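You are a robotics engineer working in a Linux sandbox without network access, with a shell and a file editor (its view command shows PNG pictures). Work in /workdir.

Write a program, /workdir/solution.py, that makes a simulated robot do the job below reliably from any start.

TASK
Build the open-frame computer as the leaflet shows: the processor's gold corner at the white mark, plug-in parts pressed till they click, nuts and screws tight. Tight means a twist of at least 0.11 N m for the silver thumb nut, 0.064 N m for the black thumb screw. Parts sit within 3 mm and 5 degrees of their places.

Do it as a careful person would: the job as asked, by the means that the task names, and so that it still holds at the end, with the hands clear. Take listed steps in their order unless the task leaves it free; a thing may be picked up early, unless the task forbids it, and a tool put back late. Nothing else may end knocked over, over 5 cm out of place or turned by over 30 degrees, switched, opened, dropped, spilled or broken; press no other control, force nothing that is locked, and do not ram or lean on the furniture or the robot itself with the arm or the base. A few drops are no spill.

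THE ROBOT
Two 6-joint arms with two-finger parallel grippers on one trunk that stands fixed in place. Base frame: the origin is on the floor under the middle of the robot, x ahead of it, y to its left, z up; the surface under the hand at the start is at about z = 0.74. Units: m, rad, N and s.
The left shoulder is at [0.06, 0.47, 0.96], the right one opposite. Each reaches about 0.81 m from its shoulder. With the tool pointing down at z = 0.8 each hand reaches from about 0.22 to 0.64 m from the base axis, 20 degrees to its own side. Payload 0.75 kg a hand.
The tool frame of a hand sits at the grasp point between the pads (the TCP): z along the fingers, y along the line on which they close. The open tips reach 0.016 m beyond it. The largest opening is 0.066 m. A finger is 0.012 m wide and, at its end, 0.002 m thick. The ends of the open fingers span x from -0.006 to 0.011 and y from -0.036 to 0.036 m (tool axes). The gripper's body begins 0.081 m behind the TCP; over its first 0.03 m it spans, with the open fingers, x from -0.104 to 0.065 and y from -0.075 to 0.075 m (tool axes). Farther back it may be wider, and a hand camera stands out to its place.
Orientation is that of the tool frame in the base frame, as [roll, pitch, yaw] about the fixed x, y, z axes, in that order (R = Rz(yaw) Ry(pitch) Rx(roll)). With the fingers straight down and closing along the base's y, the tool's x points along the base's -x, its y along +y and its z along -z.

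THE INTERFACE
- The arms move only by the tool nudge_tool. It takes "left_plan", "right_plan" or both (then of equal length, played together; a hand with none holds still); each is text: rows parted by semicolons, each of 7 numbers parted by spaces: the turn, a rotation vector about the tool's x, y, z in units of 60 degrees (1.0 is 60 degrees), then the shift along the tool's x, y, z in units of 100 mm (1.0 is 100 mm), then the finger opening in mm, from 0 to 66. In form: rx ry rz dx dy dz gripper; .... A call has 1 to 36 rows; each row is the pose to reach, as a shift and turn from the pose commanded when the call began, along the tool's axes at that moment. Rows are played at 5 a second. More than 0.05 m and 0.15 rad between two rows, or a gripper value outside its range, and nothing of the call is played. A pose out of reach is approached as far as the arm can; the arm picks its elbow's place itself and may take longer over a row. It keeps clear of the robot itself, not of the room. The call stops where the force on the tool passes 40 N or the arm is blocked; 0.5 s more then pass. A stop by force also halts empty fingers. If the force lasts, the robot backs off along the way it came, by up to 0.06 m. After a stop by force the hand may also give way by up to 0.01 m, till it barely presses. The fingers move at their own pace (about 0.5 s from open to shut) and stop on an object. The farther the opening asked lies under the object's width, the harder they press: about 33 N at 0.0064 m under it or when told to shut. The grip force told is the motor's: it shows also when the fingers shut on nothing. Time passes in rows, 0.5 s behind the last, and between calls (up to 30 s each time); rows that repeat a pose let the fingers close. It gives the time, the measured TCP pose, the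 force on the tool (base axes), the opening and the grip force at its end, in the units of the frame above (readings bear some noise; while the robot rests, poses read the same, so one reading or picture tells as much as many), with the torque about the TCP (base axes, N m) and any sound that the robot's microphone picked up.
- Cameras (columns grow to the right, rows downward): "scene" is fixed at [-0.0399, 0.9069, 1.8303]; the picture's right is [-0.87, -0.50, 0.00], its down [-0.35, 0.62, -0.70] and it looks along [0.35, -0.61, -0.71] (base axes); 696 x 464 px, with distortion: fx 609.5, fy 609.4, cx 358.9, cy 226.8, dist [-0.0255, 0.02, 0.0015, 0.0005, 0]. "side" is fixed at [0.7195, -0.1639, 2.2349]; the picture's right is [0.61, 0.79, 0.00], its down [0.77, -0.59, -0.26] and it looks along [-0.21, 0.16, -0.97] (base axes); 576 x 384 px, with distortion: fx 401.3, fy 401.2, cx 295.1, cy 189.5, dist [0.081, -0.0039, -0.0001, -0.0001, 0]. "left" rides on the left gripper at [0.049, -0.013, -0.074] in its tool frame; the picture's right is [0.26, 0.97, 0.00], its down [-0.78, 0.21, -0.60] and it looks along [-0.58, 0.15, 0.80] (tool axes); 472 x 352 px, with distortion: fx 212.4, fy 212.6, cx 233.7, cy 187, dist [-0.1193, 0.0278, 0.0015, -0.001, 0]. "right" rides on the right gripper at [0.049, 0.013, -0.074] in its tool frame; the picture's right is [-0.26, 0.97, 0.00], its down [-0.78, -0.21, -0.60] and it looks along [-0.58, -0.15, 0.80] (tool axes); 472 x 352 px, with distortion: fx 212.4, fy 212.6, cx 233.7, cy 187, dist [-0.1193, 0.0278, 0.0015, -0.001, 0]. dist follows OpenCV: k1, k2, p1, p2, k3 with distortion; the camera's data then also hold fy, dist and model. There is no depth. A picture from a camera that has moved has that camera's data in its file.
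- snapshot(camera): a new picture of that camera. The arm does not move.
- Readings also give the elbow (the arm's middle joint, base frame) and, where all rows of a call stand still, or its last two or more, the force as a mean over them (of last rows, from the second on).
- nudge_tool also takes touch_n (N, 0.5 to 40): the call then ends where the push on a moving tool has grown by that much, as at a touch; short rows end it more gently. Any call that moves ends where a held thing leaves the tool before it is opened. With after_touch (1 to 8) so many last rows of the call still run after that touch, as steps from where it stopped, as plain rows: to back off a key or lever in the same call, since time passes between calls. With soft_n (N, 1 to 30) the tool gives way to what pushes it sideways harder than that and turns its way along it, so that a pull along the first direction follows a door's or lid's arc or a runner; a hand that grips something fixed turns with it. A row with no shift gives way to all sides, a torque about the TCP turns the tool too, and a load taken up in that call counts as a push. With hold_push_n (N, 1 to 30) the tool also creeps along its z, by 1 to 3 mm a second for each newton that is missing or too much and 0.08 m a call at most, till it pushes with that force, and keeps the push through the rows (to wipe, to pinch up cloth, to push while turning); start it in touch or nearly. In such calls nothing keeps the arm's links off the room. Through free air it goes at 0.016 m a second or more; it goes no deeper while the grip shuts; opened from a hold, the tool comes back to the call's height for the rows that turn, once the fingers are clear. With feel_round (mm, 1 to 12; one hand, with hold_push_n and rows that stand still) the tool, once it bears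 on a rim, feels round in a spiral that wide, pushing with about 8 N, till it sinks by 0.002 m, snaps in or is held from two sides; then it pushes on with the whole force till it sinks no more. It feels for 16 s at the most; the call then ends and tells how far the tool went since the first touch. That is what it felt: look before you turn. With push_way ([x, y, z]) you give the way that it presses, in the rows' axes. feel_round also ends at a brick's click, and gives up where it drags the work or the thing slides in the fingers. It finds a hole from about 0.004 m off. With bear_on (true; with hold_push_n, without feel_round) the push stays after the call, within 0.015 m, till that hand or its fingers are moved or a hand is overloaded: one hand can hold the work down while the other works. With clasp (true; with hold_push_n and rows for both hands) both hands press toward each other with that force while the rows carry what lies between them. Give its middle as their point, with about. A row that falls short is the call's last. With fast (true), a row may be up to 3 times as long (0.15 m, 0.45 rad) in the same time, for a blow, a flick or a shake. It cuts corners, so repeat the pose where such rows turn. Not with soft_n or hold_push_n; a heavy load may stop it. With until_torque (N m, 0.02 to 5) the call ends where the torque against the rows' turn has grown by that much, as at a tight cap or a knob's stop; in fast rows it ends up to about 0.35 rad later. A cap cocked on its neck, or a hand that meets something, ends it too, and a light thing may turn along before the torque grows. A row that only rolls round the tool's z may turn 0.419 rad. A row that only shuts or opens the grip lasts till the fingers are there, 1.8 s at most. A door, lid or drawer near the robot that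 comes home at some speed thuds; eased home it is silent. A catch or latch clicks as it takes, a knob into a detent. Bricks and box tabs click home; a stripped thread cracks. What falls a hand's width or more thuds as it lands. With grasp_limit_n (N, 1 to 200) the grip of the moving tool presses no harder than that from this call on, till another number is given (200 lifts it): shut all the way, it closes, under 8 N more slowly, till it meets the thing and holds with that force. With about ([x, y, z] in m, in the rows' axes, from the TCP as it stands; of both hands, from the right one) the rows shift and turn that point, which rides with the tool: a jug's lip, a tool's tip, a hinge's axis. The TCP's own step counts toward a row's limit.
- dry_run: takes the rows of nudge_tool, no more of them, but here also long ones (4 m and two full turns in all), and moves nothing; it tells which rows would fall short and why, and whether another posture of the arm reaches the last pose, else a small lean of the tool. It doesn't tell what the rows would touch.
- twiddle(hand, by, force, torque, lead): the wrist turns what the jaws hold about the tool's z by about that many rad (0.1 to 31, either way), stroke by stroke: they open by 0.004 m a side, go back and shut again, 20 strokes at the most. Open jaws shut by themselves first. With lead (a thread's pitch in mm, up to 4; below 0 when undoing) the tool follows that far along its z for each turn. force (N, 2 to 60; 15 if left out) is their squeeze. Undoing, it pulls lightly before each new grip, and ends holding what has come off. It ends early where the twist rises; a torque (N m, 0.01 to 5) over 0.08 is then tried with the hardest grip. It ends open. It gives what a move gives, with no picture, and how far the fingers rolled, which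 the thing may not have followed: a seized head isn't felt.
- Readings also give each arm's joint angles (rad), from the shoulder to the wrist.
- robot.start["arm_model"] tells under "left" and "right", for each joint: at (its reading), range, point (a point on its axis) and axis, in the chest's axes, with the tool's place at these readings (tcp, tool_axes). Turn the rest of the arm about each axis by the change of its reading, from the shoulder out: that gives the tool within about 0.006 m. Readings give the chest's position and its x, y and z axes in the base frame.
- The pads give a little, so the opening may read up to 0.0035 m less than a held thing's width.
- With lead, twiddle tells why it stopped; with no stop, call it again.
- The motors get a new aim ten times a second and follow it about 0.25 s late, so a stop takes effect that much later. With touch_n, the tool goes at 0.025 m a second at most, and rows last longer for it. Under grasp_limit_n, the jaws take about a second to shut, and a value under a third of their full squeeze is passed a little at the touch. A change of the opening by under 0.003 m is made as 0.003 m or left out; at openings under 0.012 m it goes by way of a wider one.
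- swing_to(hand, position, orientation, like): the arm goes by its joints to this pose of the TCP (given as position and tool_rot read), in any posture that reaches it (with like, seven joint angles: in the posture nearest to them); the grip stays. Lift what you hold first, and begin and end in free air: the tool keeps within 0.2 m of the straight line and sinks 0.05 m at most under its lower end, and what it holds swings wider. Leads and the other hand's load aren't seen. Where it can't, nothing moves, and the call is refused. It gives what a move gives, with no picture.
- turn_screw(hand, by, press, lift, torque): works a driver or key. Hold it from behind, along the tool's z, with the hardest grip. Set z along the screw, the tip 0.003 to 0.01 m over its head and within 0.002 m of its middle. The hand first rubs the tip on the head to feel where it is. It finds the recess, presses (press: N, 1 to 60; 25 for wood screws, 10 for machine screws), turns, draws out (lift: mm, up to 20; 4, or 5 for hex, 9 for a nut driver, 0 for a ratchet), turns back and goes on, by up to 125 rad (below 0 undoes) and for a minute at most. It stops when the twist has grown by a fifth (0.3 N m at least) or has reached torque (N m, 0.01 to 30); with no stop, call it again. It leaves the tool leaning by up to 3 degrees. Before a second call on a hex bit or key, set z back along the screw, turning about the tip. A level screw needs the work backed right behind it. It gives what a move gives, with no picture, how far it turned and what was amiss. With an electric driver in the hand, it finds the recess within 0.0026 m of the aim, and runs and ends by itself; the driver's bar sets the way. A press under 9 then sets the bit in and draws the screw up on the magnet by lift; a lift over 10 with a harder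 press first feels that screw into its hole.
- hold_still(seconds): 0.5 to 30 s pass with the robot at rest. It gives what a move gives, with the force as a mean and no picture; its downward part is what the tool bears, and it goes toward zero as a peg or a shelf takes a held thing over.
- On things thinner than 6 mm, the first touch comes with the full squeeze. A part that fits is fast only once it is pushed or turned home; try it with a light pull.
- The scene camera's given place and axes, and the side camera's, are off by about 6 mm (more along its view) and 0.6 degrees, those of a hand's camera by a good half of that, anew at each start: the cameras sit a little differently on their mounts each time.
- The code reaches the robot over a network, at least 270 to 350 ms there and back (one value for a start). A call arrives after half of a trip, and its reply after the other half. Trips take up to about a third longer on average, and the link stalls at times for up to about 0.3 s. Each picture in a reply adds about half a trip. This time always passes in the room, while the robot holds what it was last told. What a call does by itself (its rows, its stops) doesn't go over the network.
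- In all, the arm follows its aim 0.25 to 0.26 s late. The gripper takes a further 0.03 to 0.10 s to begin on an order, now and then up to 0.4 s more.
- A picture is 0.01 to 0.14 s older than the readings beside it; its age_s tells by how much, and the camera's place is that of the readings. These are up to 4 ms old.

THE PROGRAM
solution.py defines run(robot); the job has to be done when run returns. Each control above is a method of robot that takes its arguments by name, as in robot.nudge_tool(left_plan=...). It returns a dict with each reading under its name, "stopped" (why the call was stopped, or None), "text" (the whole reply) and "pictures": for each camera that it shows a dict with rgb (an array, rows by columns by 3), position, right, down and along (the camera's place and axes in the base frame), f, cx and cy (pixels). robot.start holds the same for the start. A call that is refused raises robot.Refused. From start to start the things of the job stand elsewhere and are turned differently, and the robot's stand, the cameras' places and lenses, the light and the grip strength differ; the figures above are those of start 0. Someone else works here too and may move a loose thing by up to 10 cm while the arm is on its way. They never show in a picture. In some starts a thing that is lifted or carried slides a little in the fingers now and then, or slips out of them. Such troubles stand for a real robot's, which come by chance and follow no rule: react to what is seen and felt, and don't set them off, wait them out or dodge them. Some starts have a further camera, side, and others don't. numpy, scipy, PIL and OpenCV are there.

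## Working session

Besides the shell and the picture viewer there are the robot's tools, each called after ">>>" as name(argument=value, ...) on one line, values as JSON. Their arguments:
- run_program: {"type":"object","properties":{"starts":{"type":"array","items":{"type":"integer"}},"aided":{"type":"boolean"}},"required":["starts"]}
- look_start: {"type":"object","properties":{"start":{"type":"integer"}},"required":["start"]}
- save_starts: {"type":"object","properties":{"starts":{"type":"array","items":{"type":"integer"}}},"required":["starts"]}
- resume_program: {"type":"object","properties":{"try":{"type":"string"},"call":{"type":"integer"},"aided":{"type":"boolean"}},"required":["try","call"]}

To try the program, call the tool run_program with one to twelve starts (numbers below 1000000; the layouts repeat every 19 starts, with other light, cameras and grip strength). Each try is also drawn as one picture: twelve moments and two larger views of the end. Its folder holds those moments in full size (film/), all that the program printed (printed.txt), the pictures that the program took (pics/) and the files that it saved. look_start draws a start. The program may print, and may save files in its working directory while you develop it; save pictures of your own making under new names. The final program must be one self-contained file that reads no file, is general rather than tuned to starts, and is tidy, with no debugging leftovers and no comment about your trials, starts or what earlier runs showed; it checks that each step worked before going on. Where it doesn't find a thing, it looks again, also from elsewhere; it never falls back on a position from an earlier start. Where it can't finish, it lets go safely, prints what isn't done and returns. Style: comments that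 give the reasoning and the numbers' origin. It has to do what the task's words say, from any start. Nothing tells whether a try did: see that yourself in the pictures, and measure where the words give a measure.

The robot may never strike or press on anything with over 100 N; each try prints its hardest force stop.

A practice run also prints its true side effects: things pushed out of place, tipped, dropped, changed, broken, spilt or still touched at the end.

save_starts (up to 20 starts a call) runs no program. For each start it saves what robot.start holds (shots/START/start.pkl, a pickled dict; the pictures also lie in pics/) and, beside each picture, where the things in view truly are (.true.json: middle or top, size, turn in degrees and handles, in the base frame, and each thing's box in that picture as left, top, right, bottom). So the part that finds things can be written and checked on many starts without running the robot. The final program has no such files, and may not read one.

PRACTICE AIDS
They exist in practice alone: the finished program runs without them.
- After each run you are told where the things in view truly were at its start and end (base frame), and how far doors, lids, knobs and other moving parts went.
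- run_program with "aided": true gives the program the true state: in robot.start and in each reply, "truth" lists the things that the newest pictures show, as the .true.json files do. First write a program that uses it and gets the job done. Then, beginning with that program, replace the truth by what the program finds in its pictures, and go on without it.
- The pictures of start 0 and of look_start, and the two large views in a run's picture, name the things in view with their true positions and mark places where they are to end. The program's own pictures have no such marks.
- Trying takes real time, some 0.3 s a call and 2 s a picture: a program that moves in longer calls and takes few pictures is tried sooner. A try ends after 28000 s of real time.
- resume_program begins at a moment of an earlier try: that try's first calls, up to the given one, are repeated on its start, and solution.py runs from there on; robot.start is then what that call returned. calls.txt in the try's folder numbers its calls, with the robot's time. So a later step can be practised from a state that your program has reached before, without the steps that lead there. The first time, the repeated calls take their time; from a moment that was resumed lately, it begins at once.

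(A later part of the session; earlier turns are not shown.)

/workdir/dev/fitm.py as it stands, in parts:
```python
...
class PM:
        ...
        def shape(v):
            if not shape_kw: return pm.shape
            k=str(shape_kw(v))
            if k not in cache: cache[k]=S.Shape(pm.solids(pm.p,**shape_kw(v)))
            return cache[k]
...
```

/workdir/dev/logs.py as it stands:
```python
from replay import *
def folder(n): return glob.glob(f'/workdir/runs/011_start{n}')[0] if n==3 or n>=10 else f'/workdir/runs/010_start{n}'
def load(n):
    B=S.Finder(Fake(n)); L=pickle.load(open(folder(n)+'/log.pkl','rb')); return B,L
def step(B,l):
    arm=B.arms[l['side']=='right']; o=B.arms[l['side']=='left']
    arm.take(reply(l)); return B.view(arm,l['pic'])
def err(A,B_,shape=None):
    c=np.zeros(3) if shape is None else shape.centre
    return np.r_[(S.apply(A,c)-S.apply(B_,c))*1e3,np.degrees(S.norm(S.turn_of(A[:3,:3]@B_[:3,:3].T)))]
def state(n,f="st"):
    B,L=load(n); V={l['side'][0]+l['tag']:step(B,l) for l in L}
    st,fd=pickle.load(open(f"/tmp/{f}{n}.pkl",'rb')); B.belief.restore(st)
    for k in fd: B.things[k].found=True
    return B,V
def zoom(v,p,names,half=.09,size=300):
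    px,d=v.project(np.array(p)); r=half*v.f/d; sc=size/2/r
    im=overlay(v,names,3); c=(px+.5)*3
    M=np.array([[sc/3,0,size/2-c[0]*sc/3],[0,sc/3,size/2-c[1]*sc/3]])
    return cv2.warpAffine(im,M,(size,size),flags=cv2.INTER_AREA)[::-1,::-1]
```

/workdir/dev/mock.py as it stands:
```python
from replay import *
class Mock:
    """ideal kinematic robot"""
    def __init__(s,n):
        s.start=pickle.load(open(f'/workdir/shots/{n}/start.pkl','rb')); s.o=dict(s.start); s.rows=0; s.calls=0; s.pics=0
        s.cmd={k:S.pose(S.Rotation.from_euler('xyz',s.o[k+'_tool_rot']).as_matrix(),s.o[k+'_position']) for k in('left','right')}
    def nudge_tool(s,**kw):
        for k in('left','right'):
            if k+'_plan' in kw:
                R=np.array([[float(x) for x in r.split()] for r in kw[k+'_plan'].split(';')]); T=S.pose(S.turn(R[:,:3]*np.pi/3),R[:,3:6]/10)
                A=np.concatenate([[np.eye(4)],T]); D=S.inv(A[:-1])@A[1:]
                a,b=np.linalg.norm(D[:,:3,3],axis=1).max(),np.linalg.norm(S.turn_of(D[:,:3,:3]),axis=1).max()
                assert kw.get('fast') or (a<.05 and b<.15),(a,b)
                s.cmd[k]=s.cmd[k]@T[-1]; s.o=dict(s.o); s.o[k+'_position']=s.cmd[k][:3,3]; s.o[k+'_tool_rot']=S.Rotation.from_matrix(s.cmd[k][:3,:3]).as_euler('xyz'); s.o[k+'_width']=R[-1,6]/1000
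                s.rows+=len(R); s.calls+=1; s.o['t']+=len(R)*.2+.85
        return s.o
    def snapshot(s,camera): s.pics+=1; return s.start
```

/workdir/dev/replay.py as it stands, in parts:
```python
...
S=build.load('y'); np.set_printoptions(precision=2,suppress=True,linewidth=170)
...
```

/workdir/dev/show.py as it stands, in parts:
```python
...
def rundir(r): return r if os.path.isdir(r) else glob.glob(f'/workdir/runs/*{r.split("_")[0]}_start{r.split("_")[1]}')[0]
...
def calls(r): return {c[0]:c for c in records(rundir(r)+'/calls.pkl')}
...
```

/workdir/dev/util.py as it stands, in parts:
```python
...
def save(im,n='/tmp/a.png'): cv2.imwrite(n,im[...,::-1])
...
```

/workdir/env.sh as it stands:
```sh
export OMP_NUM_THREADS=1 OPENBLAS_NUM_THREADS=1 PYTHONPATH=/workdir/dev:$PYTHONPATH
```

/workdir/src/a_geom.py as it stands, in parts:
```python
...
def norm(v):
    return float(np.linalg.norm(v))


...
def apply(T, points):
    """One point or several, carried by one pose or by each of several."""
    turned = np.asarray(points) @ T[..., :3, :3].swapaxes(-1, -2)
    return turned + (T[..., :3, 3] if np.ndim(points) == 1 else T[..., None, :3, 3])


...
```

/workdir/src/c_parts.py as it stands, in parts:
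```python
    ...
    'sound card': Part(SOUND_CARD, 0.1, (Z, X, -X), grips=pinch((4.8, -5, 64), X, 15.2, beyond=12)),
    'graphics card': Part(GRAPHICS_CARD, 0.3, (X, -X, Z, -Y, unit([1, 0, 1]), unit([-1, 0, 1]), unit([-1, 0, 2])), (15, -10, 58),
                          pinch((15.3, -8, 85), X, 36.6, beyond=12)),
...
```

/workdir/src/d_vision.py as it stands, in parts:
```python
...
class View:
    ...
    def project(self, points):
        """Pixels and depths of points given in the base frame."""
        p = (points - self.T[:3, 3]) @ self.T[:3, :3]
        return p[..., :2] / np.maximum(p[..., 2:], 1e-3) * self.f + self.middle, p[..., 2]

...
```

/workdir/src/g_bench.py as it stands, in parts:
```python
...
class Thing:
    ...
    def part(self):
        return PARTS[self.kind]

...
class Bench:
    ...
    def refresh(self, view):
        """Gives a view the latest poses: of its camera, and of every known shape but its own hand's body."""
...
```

```bash
cd /workdir; . ./env.sh; cat > /tmp/v4.py <<'E'
from logs import *
P={}
for n in range(19):
    B,V=state(n,'su'); P[n]={k:t.T for k,t in B.things.items() if t.found}
    c=B.things['cooler'].T; g=B.things['graphics card'].T; tab=S.apply(g,np.array([8,-108.6,105])*1e-3)
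    base=S.apply(c,np.array([0,0,.05])); wr=base-c[:3,2]*.2
    print(n,'cool z',c[:3,2],'x',c[:3,0],'wrist d %.2f'%S.norm(wr-B.arms[0].shoulder),'base %.2f'%S.norm((c[:3,3]-B.arms[0].shoulder)[:2]),'| gpu x',g[:3,0],'y',g[:3,1],'tab',tab,'d %.2f'%S.norm((tab-B.arms[1].shoulder)[:2]))
pickle.dump(P,open('/workdir/dev/poses.pkl','wb'))
ims=[]
for n in [0,1,2,3,4,5,6,7,8,9,12,13,14,15,16]:
    B,V=state(n,'su'); g=B.things['graphics card']; c=S.apply(g.T,g.part.shape.centre)
    v=B.refresh(V['rfar']); px,d=v.project(c); r=.15*v.f/d; size=290; sc=size/2/r
    im=(255*(v.rgb/255.)**(1/1.4)).astype(np.uint8)
    im=np.ascontiguousarray(cv2.warpAffine(im,np.array([[sc,0,size/2-px[0]*sc],[0,sc,size/2-px[1]*sc]]),(size,size),flags=cv2.INTER_CUBIC)[::-1,::-1]); cv2.putText(im,str(n),(4,16),0,.55,(255,255,0),1); ims.append(im)
save(np.vstack([np.hstack(ims[i:i+5]) for i in range(0,15,5)]))
E
cd dev; python3 /tmp/v4.py
```

```text
0 cool z [ 0.83  0.3  -0.48] x [0.47 0.09 0.88] wrist d 0.52 base 0.62 | gpu x [ 0.09 -0.    1.  ] y [ 0.08  1.   -0.01] tab [ 0.55 -0.34  0.76] d 0.51
1 cool z [ 0.86 -0.16 -0.49] x [ 0.48 -0.1   0.87] wrist d 0.40 base 0.53 | gpu x [-0.06 -0.04 -1.  ] y [ 0.99 -0.12 -0.05] tab [ 0.42 -0.34  0.79] d 0.38
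2 cool z [0.01 0.   1.  ] x [ 1.   -0.   -0.01] wrist d 0.62 base 0.50 | gpu x [0.07 0.02 1.  ] y [ 0.99 -0.16 -0.06] tab [ 0.5  -0.28  0.76] d 0.48
3 cool z [-0.42 -0.85 -0.3 ] x [-0.16 -0.26  0.95] wrist d 0.62 base 0.53 | gpu x [0.07 0.03 1.  ] y [ 0.37 -0.93  0.  ] tab [ 0.61 -0.18  0.75] d 0.62
4 cool z [-0.89  0.2  -0.4 ] x [-0.37  0.17  0.91] wrist d 0.69 base 0.55 | gpu x [-0.05 -0.   -1.  ] y [ 0.7   0.71 -0.04] tab [ 0.57 -0.4   0.77] d 0.52
5 cool z [ 0.46  0.67 -0.58] x [0.32 0.48 0.81] wrist d 0.49 base 0.50 | gpu x [ 0.   -0.01 -1.  ] y [-0.26  0.96 -0.01] tab [ 0.73 -0.53  0.76] d 0.68
6 cool z [0.01 0.   1.  ] x [ 1.   -0.01 -0.01] wrist d 0.60 base 0.49 | gpu x [0.08 0.02 1.  ] y [ 0.97 -0.21 -0.07] tab [ 0.49 -0.23  0.76] d 0.49
7 cool z [-0.52  0.72 -0.46] x [-0.2   0.42  0.89] wrist d 0.66 base 0.55 | gpu x [-0.63  0.67 -0.39] y [-0.73 -0.68  0.01] tab [ 0.61 -0.15  0.84] d 0.64
8 cool z [0.01 0.   1.  ] x [ 1.    0.   -0.01] wrist d 0.59 base 0.47 | gpu x [0.09 0.03 1.  ] y [-0.32  0.95  0.01] tab [ 0.57 -0.41  0.76] d 0.51
9 cool z [-0.36 -0.79 -0.5 ] x [-0.17 -0.47  0.87] wrist d 0.62 base 0.56 | gpu x [0.07 0.02 1.  ] y [-0.94 -0.33  0.07] tab [ 0.67 -0.29  0.75] d 0.64
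10 cool z [0.01 0.   1.  ] x [ 1.    0.   -0.01] wrist d 0.60 base 0.47 | gpu x [1. 0. 0.] y [-0.  1. -0.] tab [ 0.51 -0.38  0.85] d 0.46
11 cool z [-0.75  0.6  -0.28] x [-0.22  0.18  0.96] wrist d 0.72 base 0.58 | gpu x [ 1. -0.  0.] y [ 0.    1.   -0.01] tab [ 0.5  -0.38  0.85] d 0.45
12 cool z [-0.39  0.8  -0.45] x [-0.12  0.44  0.89] wrist d 0.65 base 0.56 | gpu x [-0.32  0.61 -0.73] y [-0.9  -0.44  0.02] tab [ 0.62 -0.17  0.83] d 0.63
13 cool z [ 0.87 -0.04 -0.49] x [ 0.49 -0.02  0.87] wrist d 0.37 base 0.49 | gpu x [0.08 0.   1.  ] y [-0.06 -1.    0.01] tab [ 0.64 -0.18  0.75] d 0.65
14 cool z [-0.89  0.21 -0.41] x [-0.38  0.19  0.91] wrist d 0.68 base 0.54 | gpu x [-0.17 -0.26 -0.95] y [-0.23 -0.93  0.29] tab [ 0.55 -0.16  0.77] d 0.58
15 cool z [-0.55  0.68 -0.49] x [-0.25  0.42  0.87] wrist d 0.71 base 0.61 | gpu x [0.02 0.01 1.  ] y [ 0.98 -0.22 -0.02] tab [ 0.52 -0.18  0.76] d 0.55
16 cool z [-0.96 -0.02 -0.28] x [-0.28 -0.06  0.96] wrist d 0.75 base 0.60 | gpu x [0.07 0.02 1.  ] y [ 0.7  -0.72 -0.04] tab [ 0.55 -0.2   0.76] d 0.56
17 cool z [-0.9   0.33 -0.29] x [-0.25  0.15  0.96] wrist d 0.68 base 0.53 | gpu x [ 1. -0.  0.] y [ 0.  1. -0.] tab [ 0.46 -0.34  0.85] d 0.42
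18 cool z [-0.04 -0.9  -0.44] x [-0.04 -0.44  0.9 ] wrist d 0.52 base 0.48 | gpu x [ 1.   -0.02 -0.  ] y [ 0.02  1.   -0.  ] tab [ 0.47 -0.34  0.85] d 0.43
```

View /tmp/a.png

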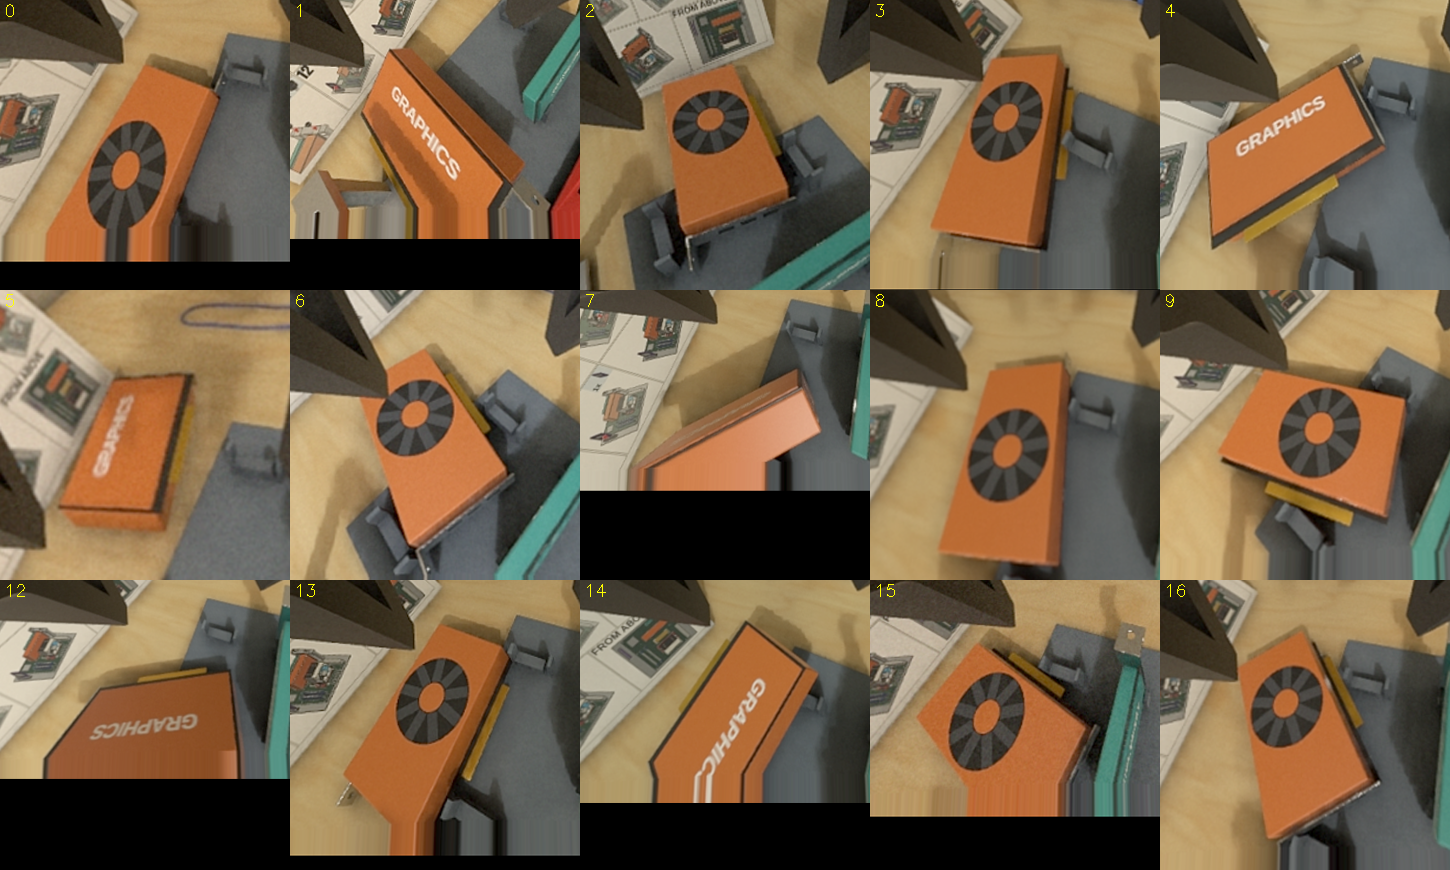

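```bash
cd /workdir; . ./env.sh; python3 dev/show.py 16_29:57,59,61,63,66,73,77,79 "memory 2,frame" 75; python3 - <<'E'
import sys; sys.path.insert(0,'/workdir/dev')
from show import *
for n,c in calls('16_29').items():
    for t in c[3].get('truth') or []:
        if 'memory module' in t['name'] and t['centre'][1]<.2 and 55<n<82: print(n,t['centre'],t['yaw'],t['tilt'])
E
```

```text
58 [0.357, 0.105, 0.821] -89.0 7
59 [0.357, 0.105, 0.821] -89.0 7
60 [0.36, 0.105, 0.802] -89.0 7
61 [0.36, 0.105, 0.802] -89.0 7
62 [0.36, 0.104, 0.798] -88.0 8
63 [0.359, 0.106, 0.797] -88.0 8
64 [0.359, 0.106, 0.797] -88.0 8
65 [0.356, 0.104, 0.79] -89.0 7
66 [0.356, 0.104, 0.79] -89.0 7
67 [0.355, 0.104, 0.785] -89.0 6
68 [0.354, 0.104, 0.784] -89.0 5
69 [0.354, 0.104, 0.783] -89.0 5
70 [0.354, 0.104, 0.783] -89.0 5
71 [0.354, 0.104, 0.783] -89.0 4
72 [0.354, 0.104, 0.783] -89.0 5
73 [0.354, 0.104, 0.783] -89.0 5
74 [0.354, 0.104, 0.783] -89.0 6
75 [0.354, 0.104, 0.783] -89.0 6
76 [0.354, 0.104, 0.783] -89.0 6
77 [0.354, 0.104, 0.783] -89.0 6
78 [0.354, 0.104, 0.783] -89.0 6
79 [0.354, 0.104, 0.783] -89.0 6
80 [0.354, 0.104, 0.783] -89.0 6
81 [0.354, 0.104, 0.783] -89.0 6
```

View /tmp/a.png

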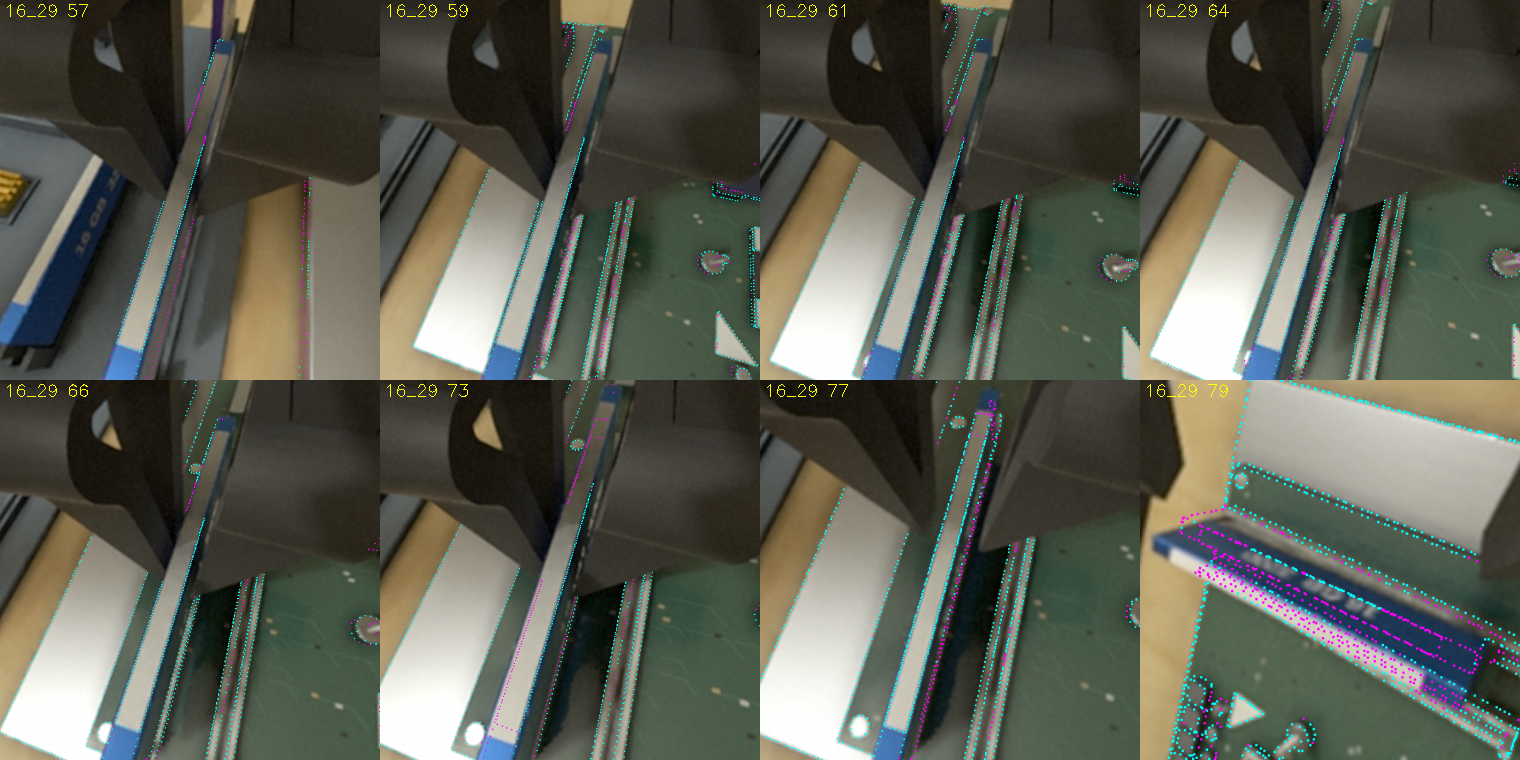

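```bash
cd /workdir; . ./env.sh; cat > /tmp/v5.py <<'E'
from show import *
import re
key={'processor':'processor','socket':'socket frame','heat':'heat shield','memory':'memory module','sound':'sound','graphics':'graphics','disk':'disk','cooler':'tower','fan':'cooler fan'}
for r in ('16_10','16_29','16_48','15_10','15_1'):
    C=calls(r); L=open(rundir(r)+'/log.txt').read().split('\n'); name=None
    for l in L:
        w=l.split()
        if len(w)>3 and w[2]=='LEG': name=w[3]; out=[]
        if len(w)>3 and w[2] in('shut','lifted','over','hover','seen','after') and name in key:
            n=int(w[0]); ts=[t for t in C[n][3].get('truth') or [] if key[name] in t['name']]
            p=np.array(C[n][3]['left_position']); 
            if ts:
                t=min(ts,key=lambda t:min(np.linalg.norm(np.array(t['centre'])-C[n][3][s+'_position']) for s in('left','right'))); out.append(f"{w[2]}:{t['tilt']}/{t['yaw']:.0f}")
            if w[2]=='after': print(r,name,' '.join(out),t['centre'])
E
cd dev; python3 /tmp/v5.py; cat ../runs/016_start48/printed.txt | tail -5
```

```text
Traceback (most recent call last):
  File "/tmp/v5.py", line 11, in <module>
    p=np.array(C[n][3]['left_position']);
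               ~~~~~~~^^^^^^^^^^^^^^^^^
KeyError: 'left_position'
```

```bash
cd /workdir; . ./env.sh; sed -i "s/            p=np.array(C\[n\]\[3\]\['left_position'\]); /            R=[C[k][3] for k in C if k<=n and 'left_position' in C[k][3]][-1]/; s/C\[n\]\[3\]\[s+'_position'\]/R[s+'_position']/" /tmp/v5.py; cd dev; python3 /tmp/v5.py; python3 - <<'E'
from show import *
C=calls('16_48'); print(C[20][3].keys()); print(C[21][3]['text'][:900])
E
```

```text
16_10 processor shut:1/-90 lifted:1/-90 over:1/-90 hover:1/-90 seen:1/-90 seen:0/-90 after:0/-90 [0.355, -0.012, 0.763]
16_10 socket shut:0/-90 lifted:1/-90 over:0/89 hover:2/90 seen:1/90 seen:1/90 after:0/90 [0.355, -0.012, 0.767]
16_10 heat shut:0/-90 lifted:0/-90 over:1/90 hover:3/90 seen:3/90 hover:4/90 seen:4/90 seen:1/90 after:0/90 [0.408, -0.012, 0.768]
16_10 memory shut:1/-90 lifted:2/-90 over:1/90 hover:5/90 seen:5/91 seen:3/90 after:2/90 [0.36, 0.081, 0.779]
16_29 memory shut:0/-90 lifted:0/-90 over:7/-89 hover:8/-88 seen:7/-89 seen:5/-89 after:6/-89 [0.354, 0.104, 0.783]
16_29 sound shut:0/-90 lifted:1/-90 over:1/-90 hover:0/-90 seen:1/-90 seen:0/-90 after:0/-90 [0.516, -0.07, 0.812]
16_29 graphics shut:1/-90 lifted:1/-90 over:1/-90 hover:2/-90 seen:1/-90 seen:0/-90 after:0/-90 [0.461, -0.041, 0.812]
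16_29 disk shut:0/-90 lifted:0/-90 over:1/-90 hover:1/-90 seen:1/-90 seen:0/-90 after:0/-90 [0.47, 0.154, 0.8]
16_48 processor shut:1/-89 lifted:1/-88 over:1/-90 hover:1/-90 seen:1/-90 seen:1/-90 after:0/-90 [0.355, -0.012, 0.763]
16_48 socket shut:0/-90 lifted:0/-90 over:1/-90 hover:1/-90 seen:1/-90 seen:1/-90 after:0/-90 [0.355, -0.013, 0.767]
16_48 heat shut:0/-90 lifted:0/-90 over:0/-90 hover:0/-90 seen:0/-90 seen:0/-90 after:0/-90 [0.357, 0.375, 0.752]
16_48 cooler shut:0/-90 lifted:0/-90 over:1/-90 hover:0/-90 seen:0/-90 seen:0/-90 after:0/-90 [0.34, -0.012, 0.827]
16_48 fan shut:0/121 lifted:0/121 over:4/89 hover:5/90 seen:4/90 seen:3/90 after:0/90 [0.32, -0.012, 0.844]
16_48 disk shut:1/-90 lifted:0/-90 over:0/-90 hover:0/-90 seen:0/-90 seen:0/-90 after:0/-90 [0.47, 0.154, 0.8]
15_10 processor shut:1/-90 lifted:1/-90 over:1/-90 hover:1/-90 seen:1/-90 hover:1/-90 seen:0/-90 hover:2/-90 seen:1/-90 hover:1/-90 seen:3/-90 hover:2/-90 seen:2/-90 hover:2/-90 seen:2/-90 hover:1/-90 seen:1/-90 hover:1/-90 seen:1/-92 hover:1/-90 seen:1/-90 after:0/-90 [0.355, -0.012, 0.763]
15_10 socket shut:0/-90 lifted:1/-90 over:1/90 hover:1/90 seen:1/90 hover:1/90 seen:0/90 hover:1/90 seen:1/90 hover:1/90 seen:0/90 hover:1/90 seen:1/90 hover:1/90 seen:1/89 hover:1/91 seen:1/90 hover:1/90 seen:0/90 hover:1/90 seen:2/90 after:0/90 [0.354, -0.012, 0.767]
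15_1 processor shut:86/-88 lifted:86/-88 over:0/-86 hover:0/-86 seen:0/-86 hover:0/-86 seen:0/-86 hover:0/-86 seen:0/-86 hover:0/-86 seen:0/-86 hover:0/-86 seen:0/-86 hover:0/-86 seen:0/-86 hover:0/-86 seen:0/-86 hover:0/-86 seen:0/-86 hover:0/-86 seen:0/-86 after:0/-86 [0.294, 0.283, 0.756]
15_1 socket shut:0/-95 lifted:0/-95 over:0/-90 hover:0/-90 seen:0/-90 hover:0/-90 seen:1/-90 hover:0/-90 seen:1/-90 hover:0/-90 seen:0/-90 hover:0/-90 seen:1/-90 hover:1/-90 seen:0/-90 hover:1/-90 seen:2/-90 hover:2/-90 seen:1/-90 hover:1/-90 seen:1/-90 after:0/-90 [0.355, -0.111, 0.767]
dict_keys(['stopped', 'text', 't', 'left_position', 'left_tool_rot', 'left_contact_force', 'left_mean force', 'left_wrist_torque', 'left_width', 'left_grasp_force', 'left_joint angles', 'left_elbow', 'right_position', 'right_tool_rot', 'right_contact_force', 'right_mean force', 'right_wrist_torque', 'right_width', 'right_grasp_force', 'right_joint angles', 'right_elbow', "left joints allow a turn about the tool's z of", 'chest position', 'chest axes', 'truth'])
t: 89.6
left_position: [0.5389, 0.4482, 0.941]
left_tool_rot: [-3.051, 0.173, 2.758]
left_contact_force: [4.7, -0.8, -0.5]
left_wrist_torque: [0.04, 0.09, -0.01]
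left_width: 0.066
left_grasp_force: 0.0
left_joint angles: [-0.017, 0.375, 0.0, 1.468, 0.164, 1.182, -0.464]
left_elbow: [0.2252, 0.473, 1.2169]
right_position: [0.3042, -0.4713, 1.1201]
right_tool_rot: [-3.134, 0.286, -3.138]
right_contact_force: [-3.9, 1.1, -4.8]
right_wrist_torque: [-0.04, 0.0, -0.03]
right_width: 0.066
right_grasp_force: 0.1
right_joint angles: [0.0, -0.548, 0.0, 1.901, -0.005, 1.503, -0.003]
right_elbow: [-0.0449, -0.4698, 1.2469]
right joints allow a turn about the tool's z of: [2.967, -2.967]
chest position: [0.0001, -0.0, 0.9602]
chest axes: [[1.0, 0.0, 0.0], [0.0, 1.0, 0.0], [0.0, 0.0, 1.0]]
```

```bash
cd /workdir/dev; . ../env.sh; python3 - <<'E'
from show import *
C=calls('16_48')
for n in (99,157,194): print({k:v for k,v in C[n][3].items() if k in('heard','stopped')},[k for k in C[n][3] if 'hear' in k or 'sound' in k])
print(C[196][3].keys(), C[196][3]['text'][:200])
E
grep -n "shut\|lifted\|hover\|down\|twidd\|\*" ../runs/016_start10/log.txt | sed -n 9,22p | cut -c1-260; python3 -c "
import json,glob
T={}
for f in glob.glob('/workdir/shots/10/pics/*.true.json'):
    for t in json.load(open(f))['things']: T[t['name']]=t
for t in T.values(): print({k:v for k,v in t.items() if k not in('box','foot_top_z')})"
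```

```text
{'stopped': 'stopped in row 4 (left hand): the held thing left the tool; the commanded pose is now the measured one'} []
{'stopped': None, 'heard': 'snap'} ['heard']
{'stopped': None, 'heard': 'pop'} ['heard']
dict_keys(['stopped', 'text', 'taken', 'truth']) taken
74:    leg, = B.legs(th, th.T, goals, B.arms); arm = leg.arm; local = inv(fr.T) @ moved(leg.goal, -Z * 5 * MM * rnd)
100:114 314 shut 0.0211 0.022
101:116 316 lifted 0.0211 0.455 [0.762 -0.022 -0.323 -0.772 0.991 -0.54]
108:123 335 hover [0.8 0.4 6.3 0.3 0.1 0.1] [9.6 -10.9 -3.8] 21.1
109:124 338 down [-0.8 0 4.2 -0.1 0.2 0] [-4.6 6.1 1.9] 21.1
120:134 368 hover [-0.6 0.4 9.1 0.2 -0 -0.3] [1.5 -2.4 -2.7] 21.1
121:135 370 down [-1.2 1.4 4.8 0.3 0.1 0.1] [-7.1 10.2 2.4] 21.1
129:143 398   * nudge_tool None heard: snap
133:146 404   * nudge_tool stopped in row 4 (left hand): the force on the tool passed its limit at 40 N (the readings are from after the stop); the commanded pose is now the measured one stopped in row 4 (left hand): the force on the tool passed its limit at 4
151:167 442 shut 0.0059 0.007
152:169 444 lifted 0.0059 0.327 [-1.3 0.9 0.8 -0.7 -0.8 0.3]
157:174 459 hover [0.5 -0.9 11.9 -0.2 -0.1 -0.1] [0.9 0 -2.9] 5.9
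158:175 462 down [-1.8 0.6 3.8 0.3 0.1 -0.1] [-1.7 2.3 -2.9] 5.9
164:181 474   * nudge_tool None heard: snap
{'name': 'processor', 'centre': [0.297, 0.375, 0.756], 'size': [0.04, 0.04, 0.005], 'yaw': -90.0, 'tilt': 0}
{'name': 'red socket frame', 'centre': [0.362, -0.255, 0.757], 'size': [0.11, 0.054, 0.006], 'yaw': -90.0, 'tilt': 0}
{'name': 'cooler fan', 'centre': [0.6, 0.421, 0.786], 'size': [0.092, 0.025, 0.092], 'yaw': 121.0, 'tilt': 0}
{'name': 'silver thumb nut', 'centre': [0.25, -0.281, 0.749], 'size': [0.018, 0.017, 0.014], 'yaw': -86.0, 'tilt': 90}
{'name': 'gold heat shield', 'centre': [0.357, 0.375, 0.752], 'size': [0.08, 0.022, 0.013], 'yaw': -90.0, 'tilt': 0}
{'name': 'memory module', 'centre': [0.362, 0.232, 0.765], 'size': [0.007, 0.133, 0.039], 'yaw': -90.0, 'tilt': 0}
{'name': 'tower cooler', 'centre': [0.512, 0.37, 0.807], 'size': [0.099, 0.073, 0.122], 'yaw': -90.0, 'tilt': 0}
{'name': 'sound card', 'centre': [0.439, -0.328, 0.8], 'size': [0.136, 0.021, 0.106], 'yaw': -90.0, 'tilt': 0}
{'name': 'graphics card', 'centre': [0.517, -0.299, 0.8], 'size': [0.193, 0.037, 0.106], 'yaw': -90.0, 'tilt': 0}
{'name': 'black thumb screw', 'centre': [0.27, -0.363, 0.753], 'size': [0.014, 0.014, 0.023], 'yaw': 65.0, 'tilt': 90}
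{'name': 'purple system disk', 'centre': [0.512, 0.245, 0.796], 'size': [0.007, 0.07, 0.1], 'yaw': -90.0, 'tilt': 0}
{'name': 'open computer frame', 'centre': [0.407, 0.01, 0.801], 'size': [0.325, 0.264, 0.123], 'yaw': -90.0, 'tilt': 0}
{'name': 'card holder', 'centre': [0.412, -0.3, 0.761], 'size': [0.23, 0.3, 0.042], 'yaw': -90.0, 'tilt': 0}
```

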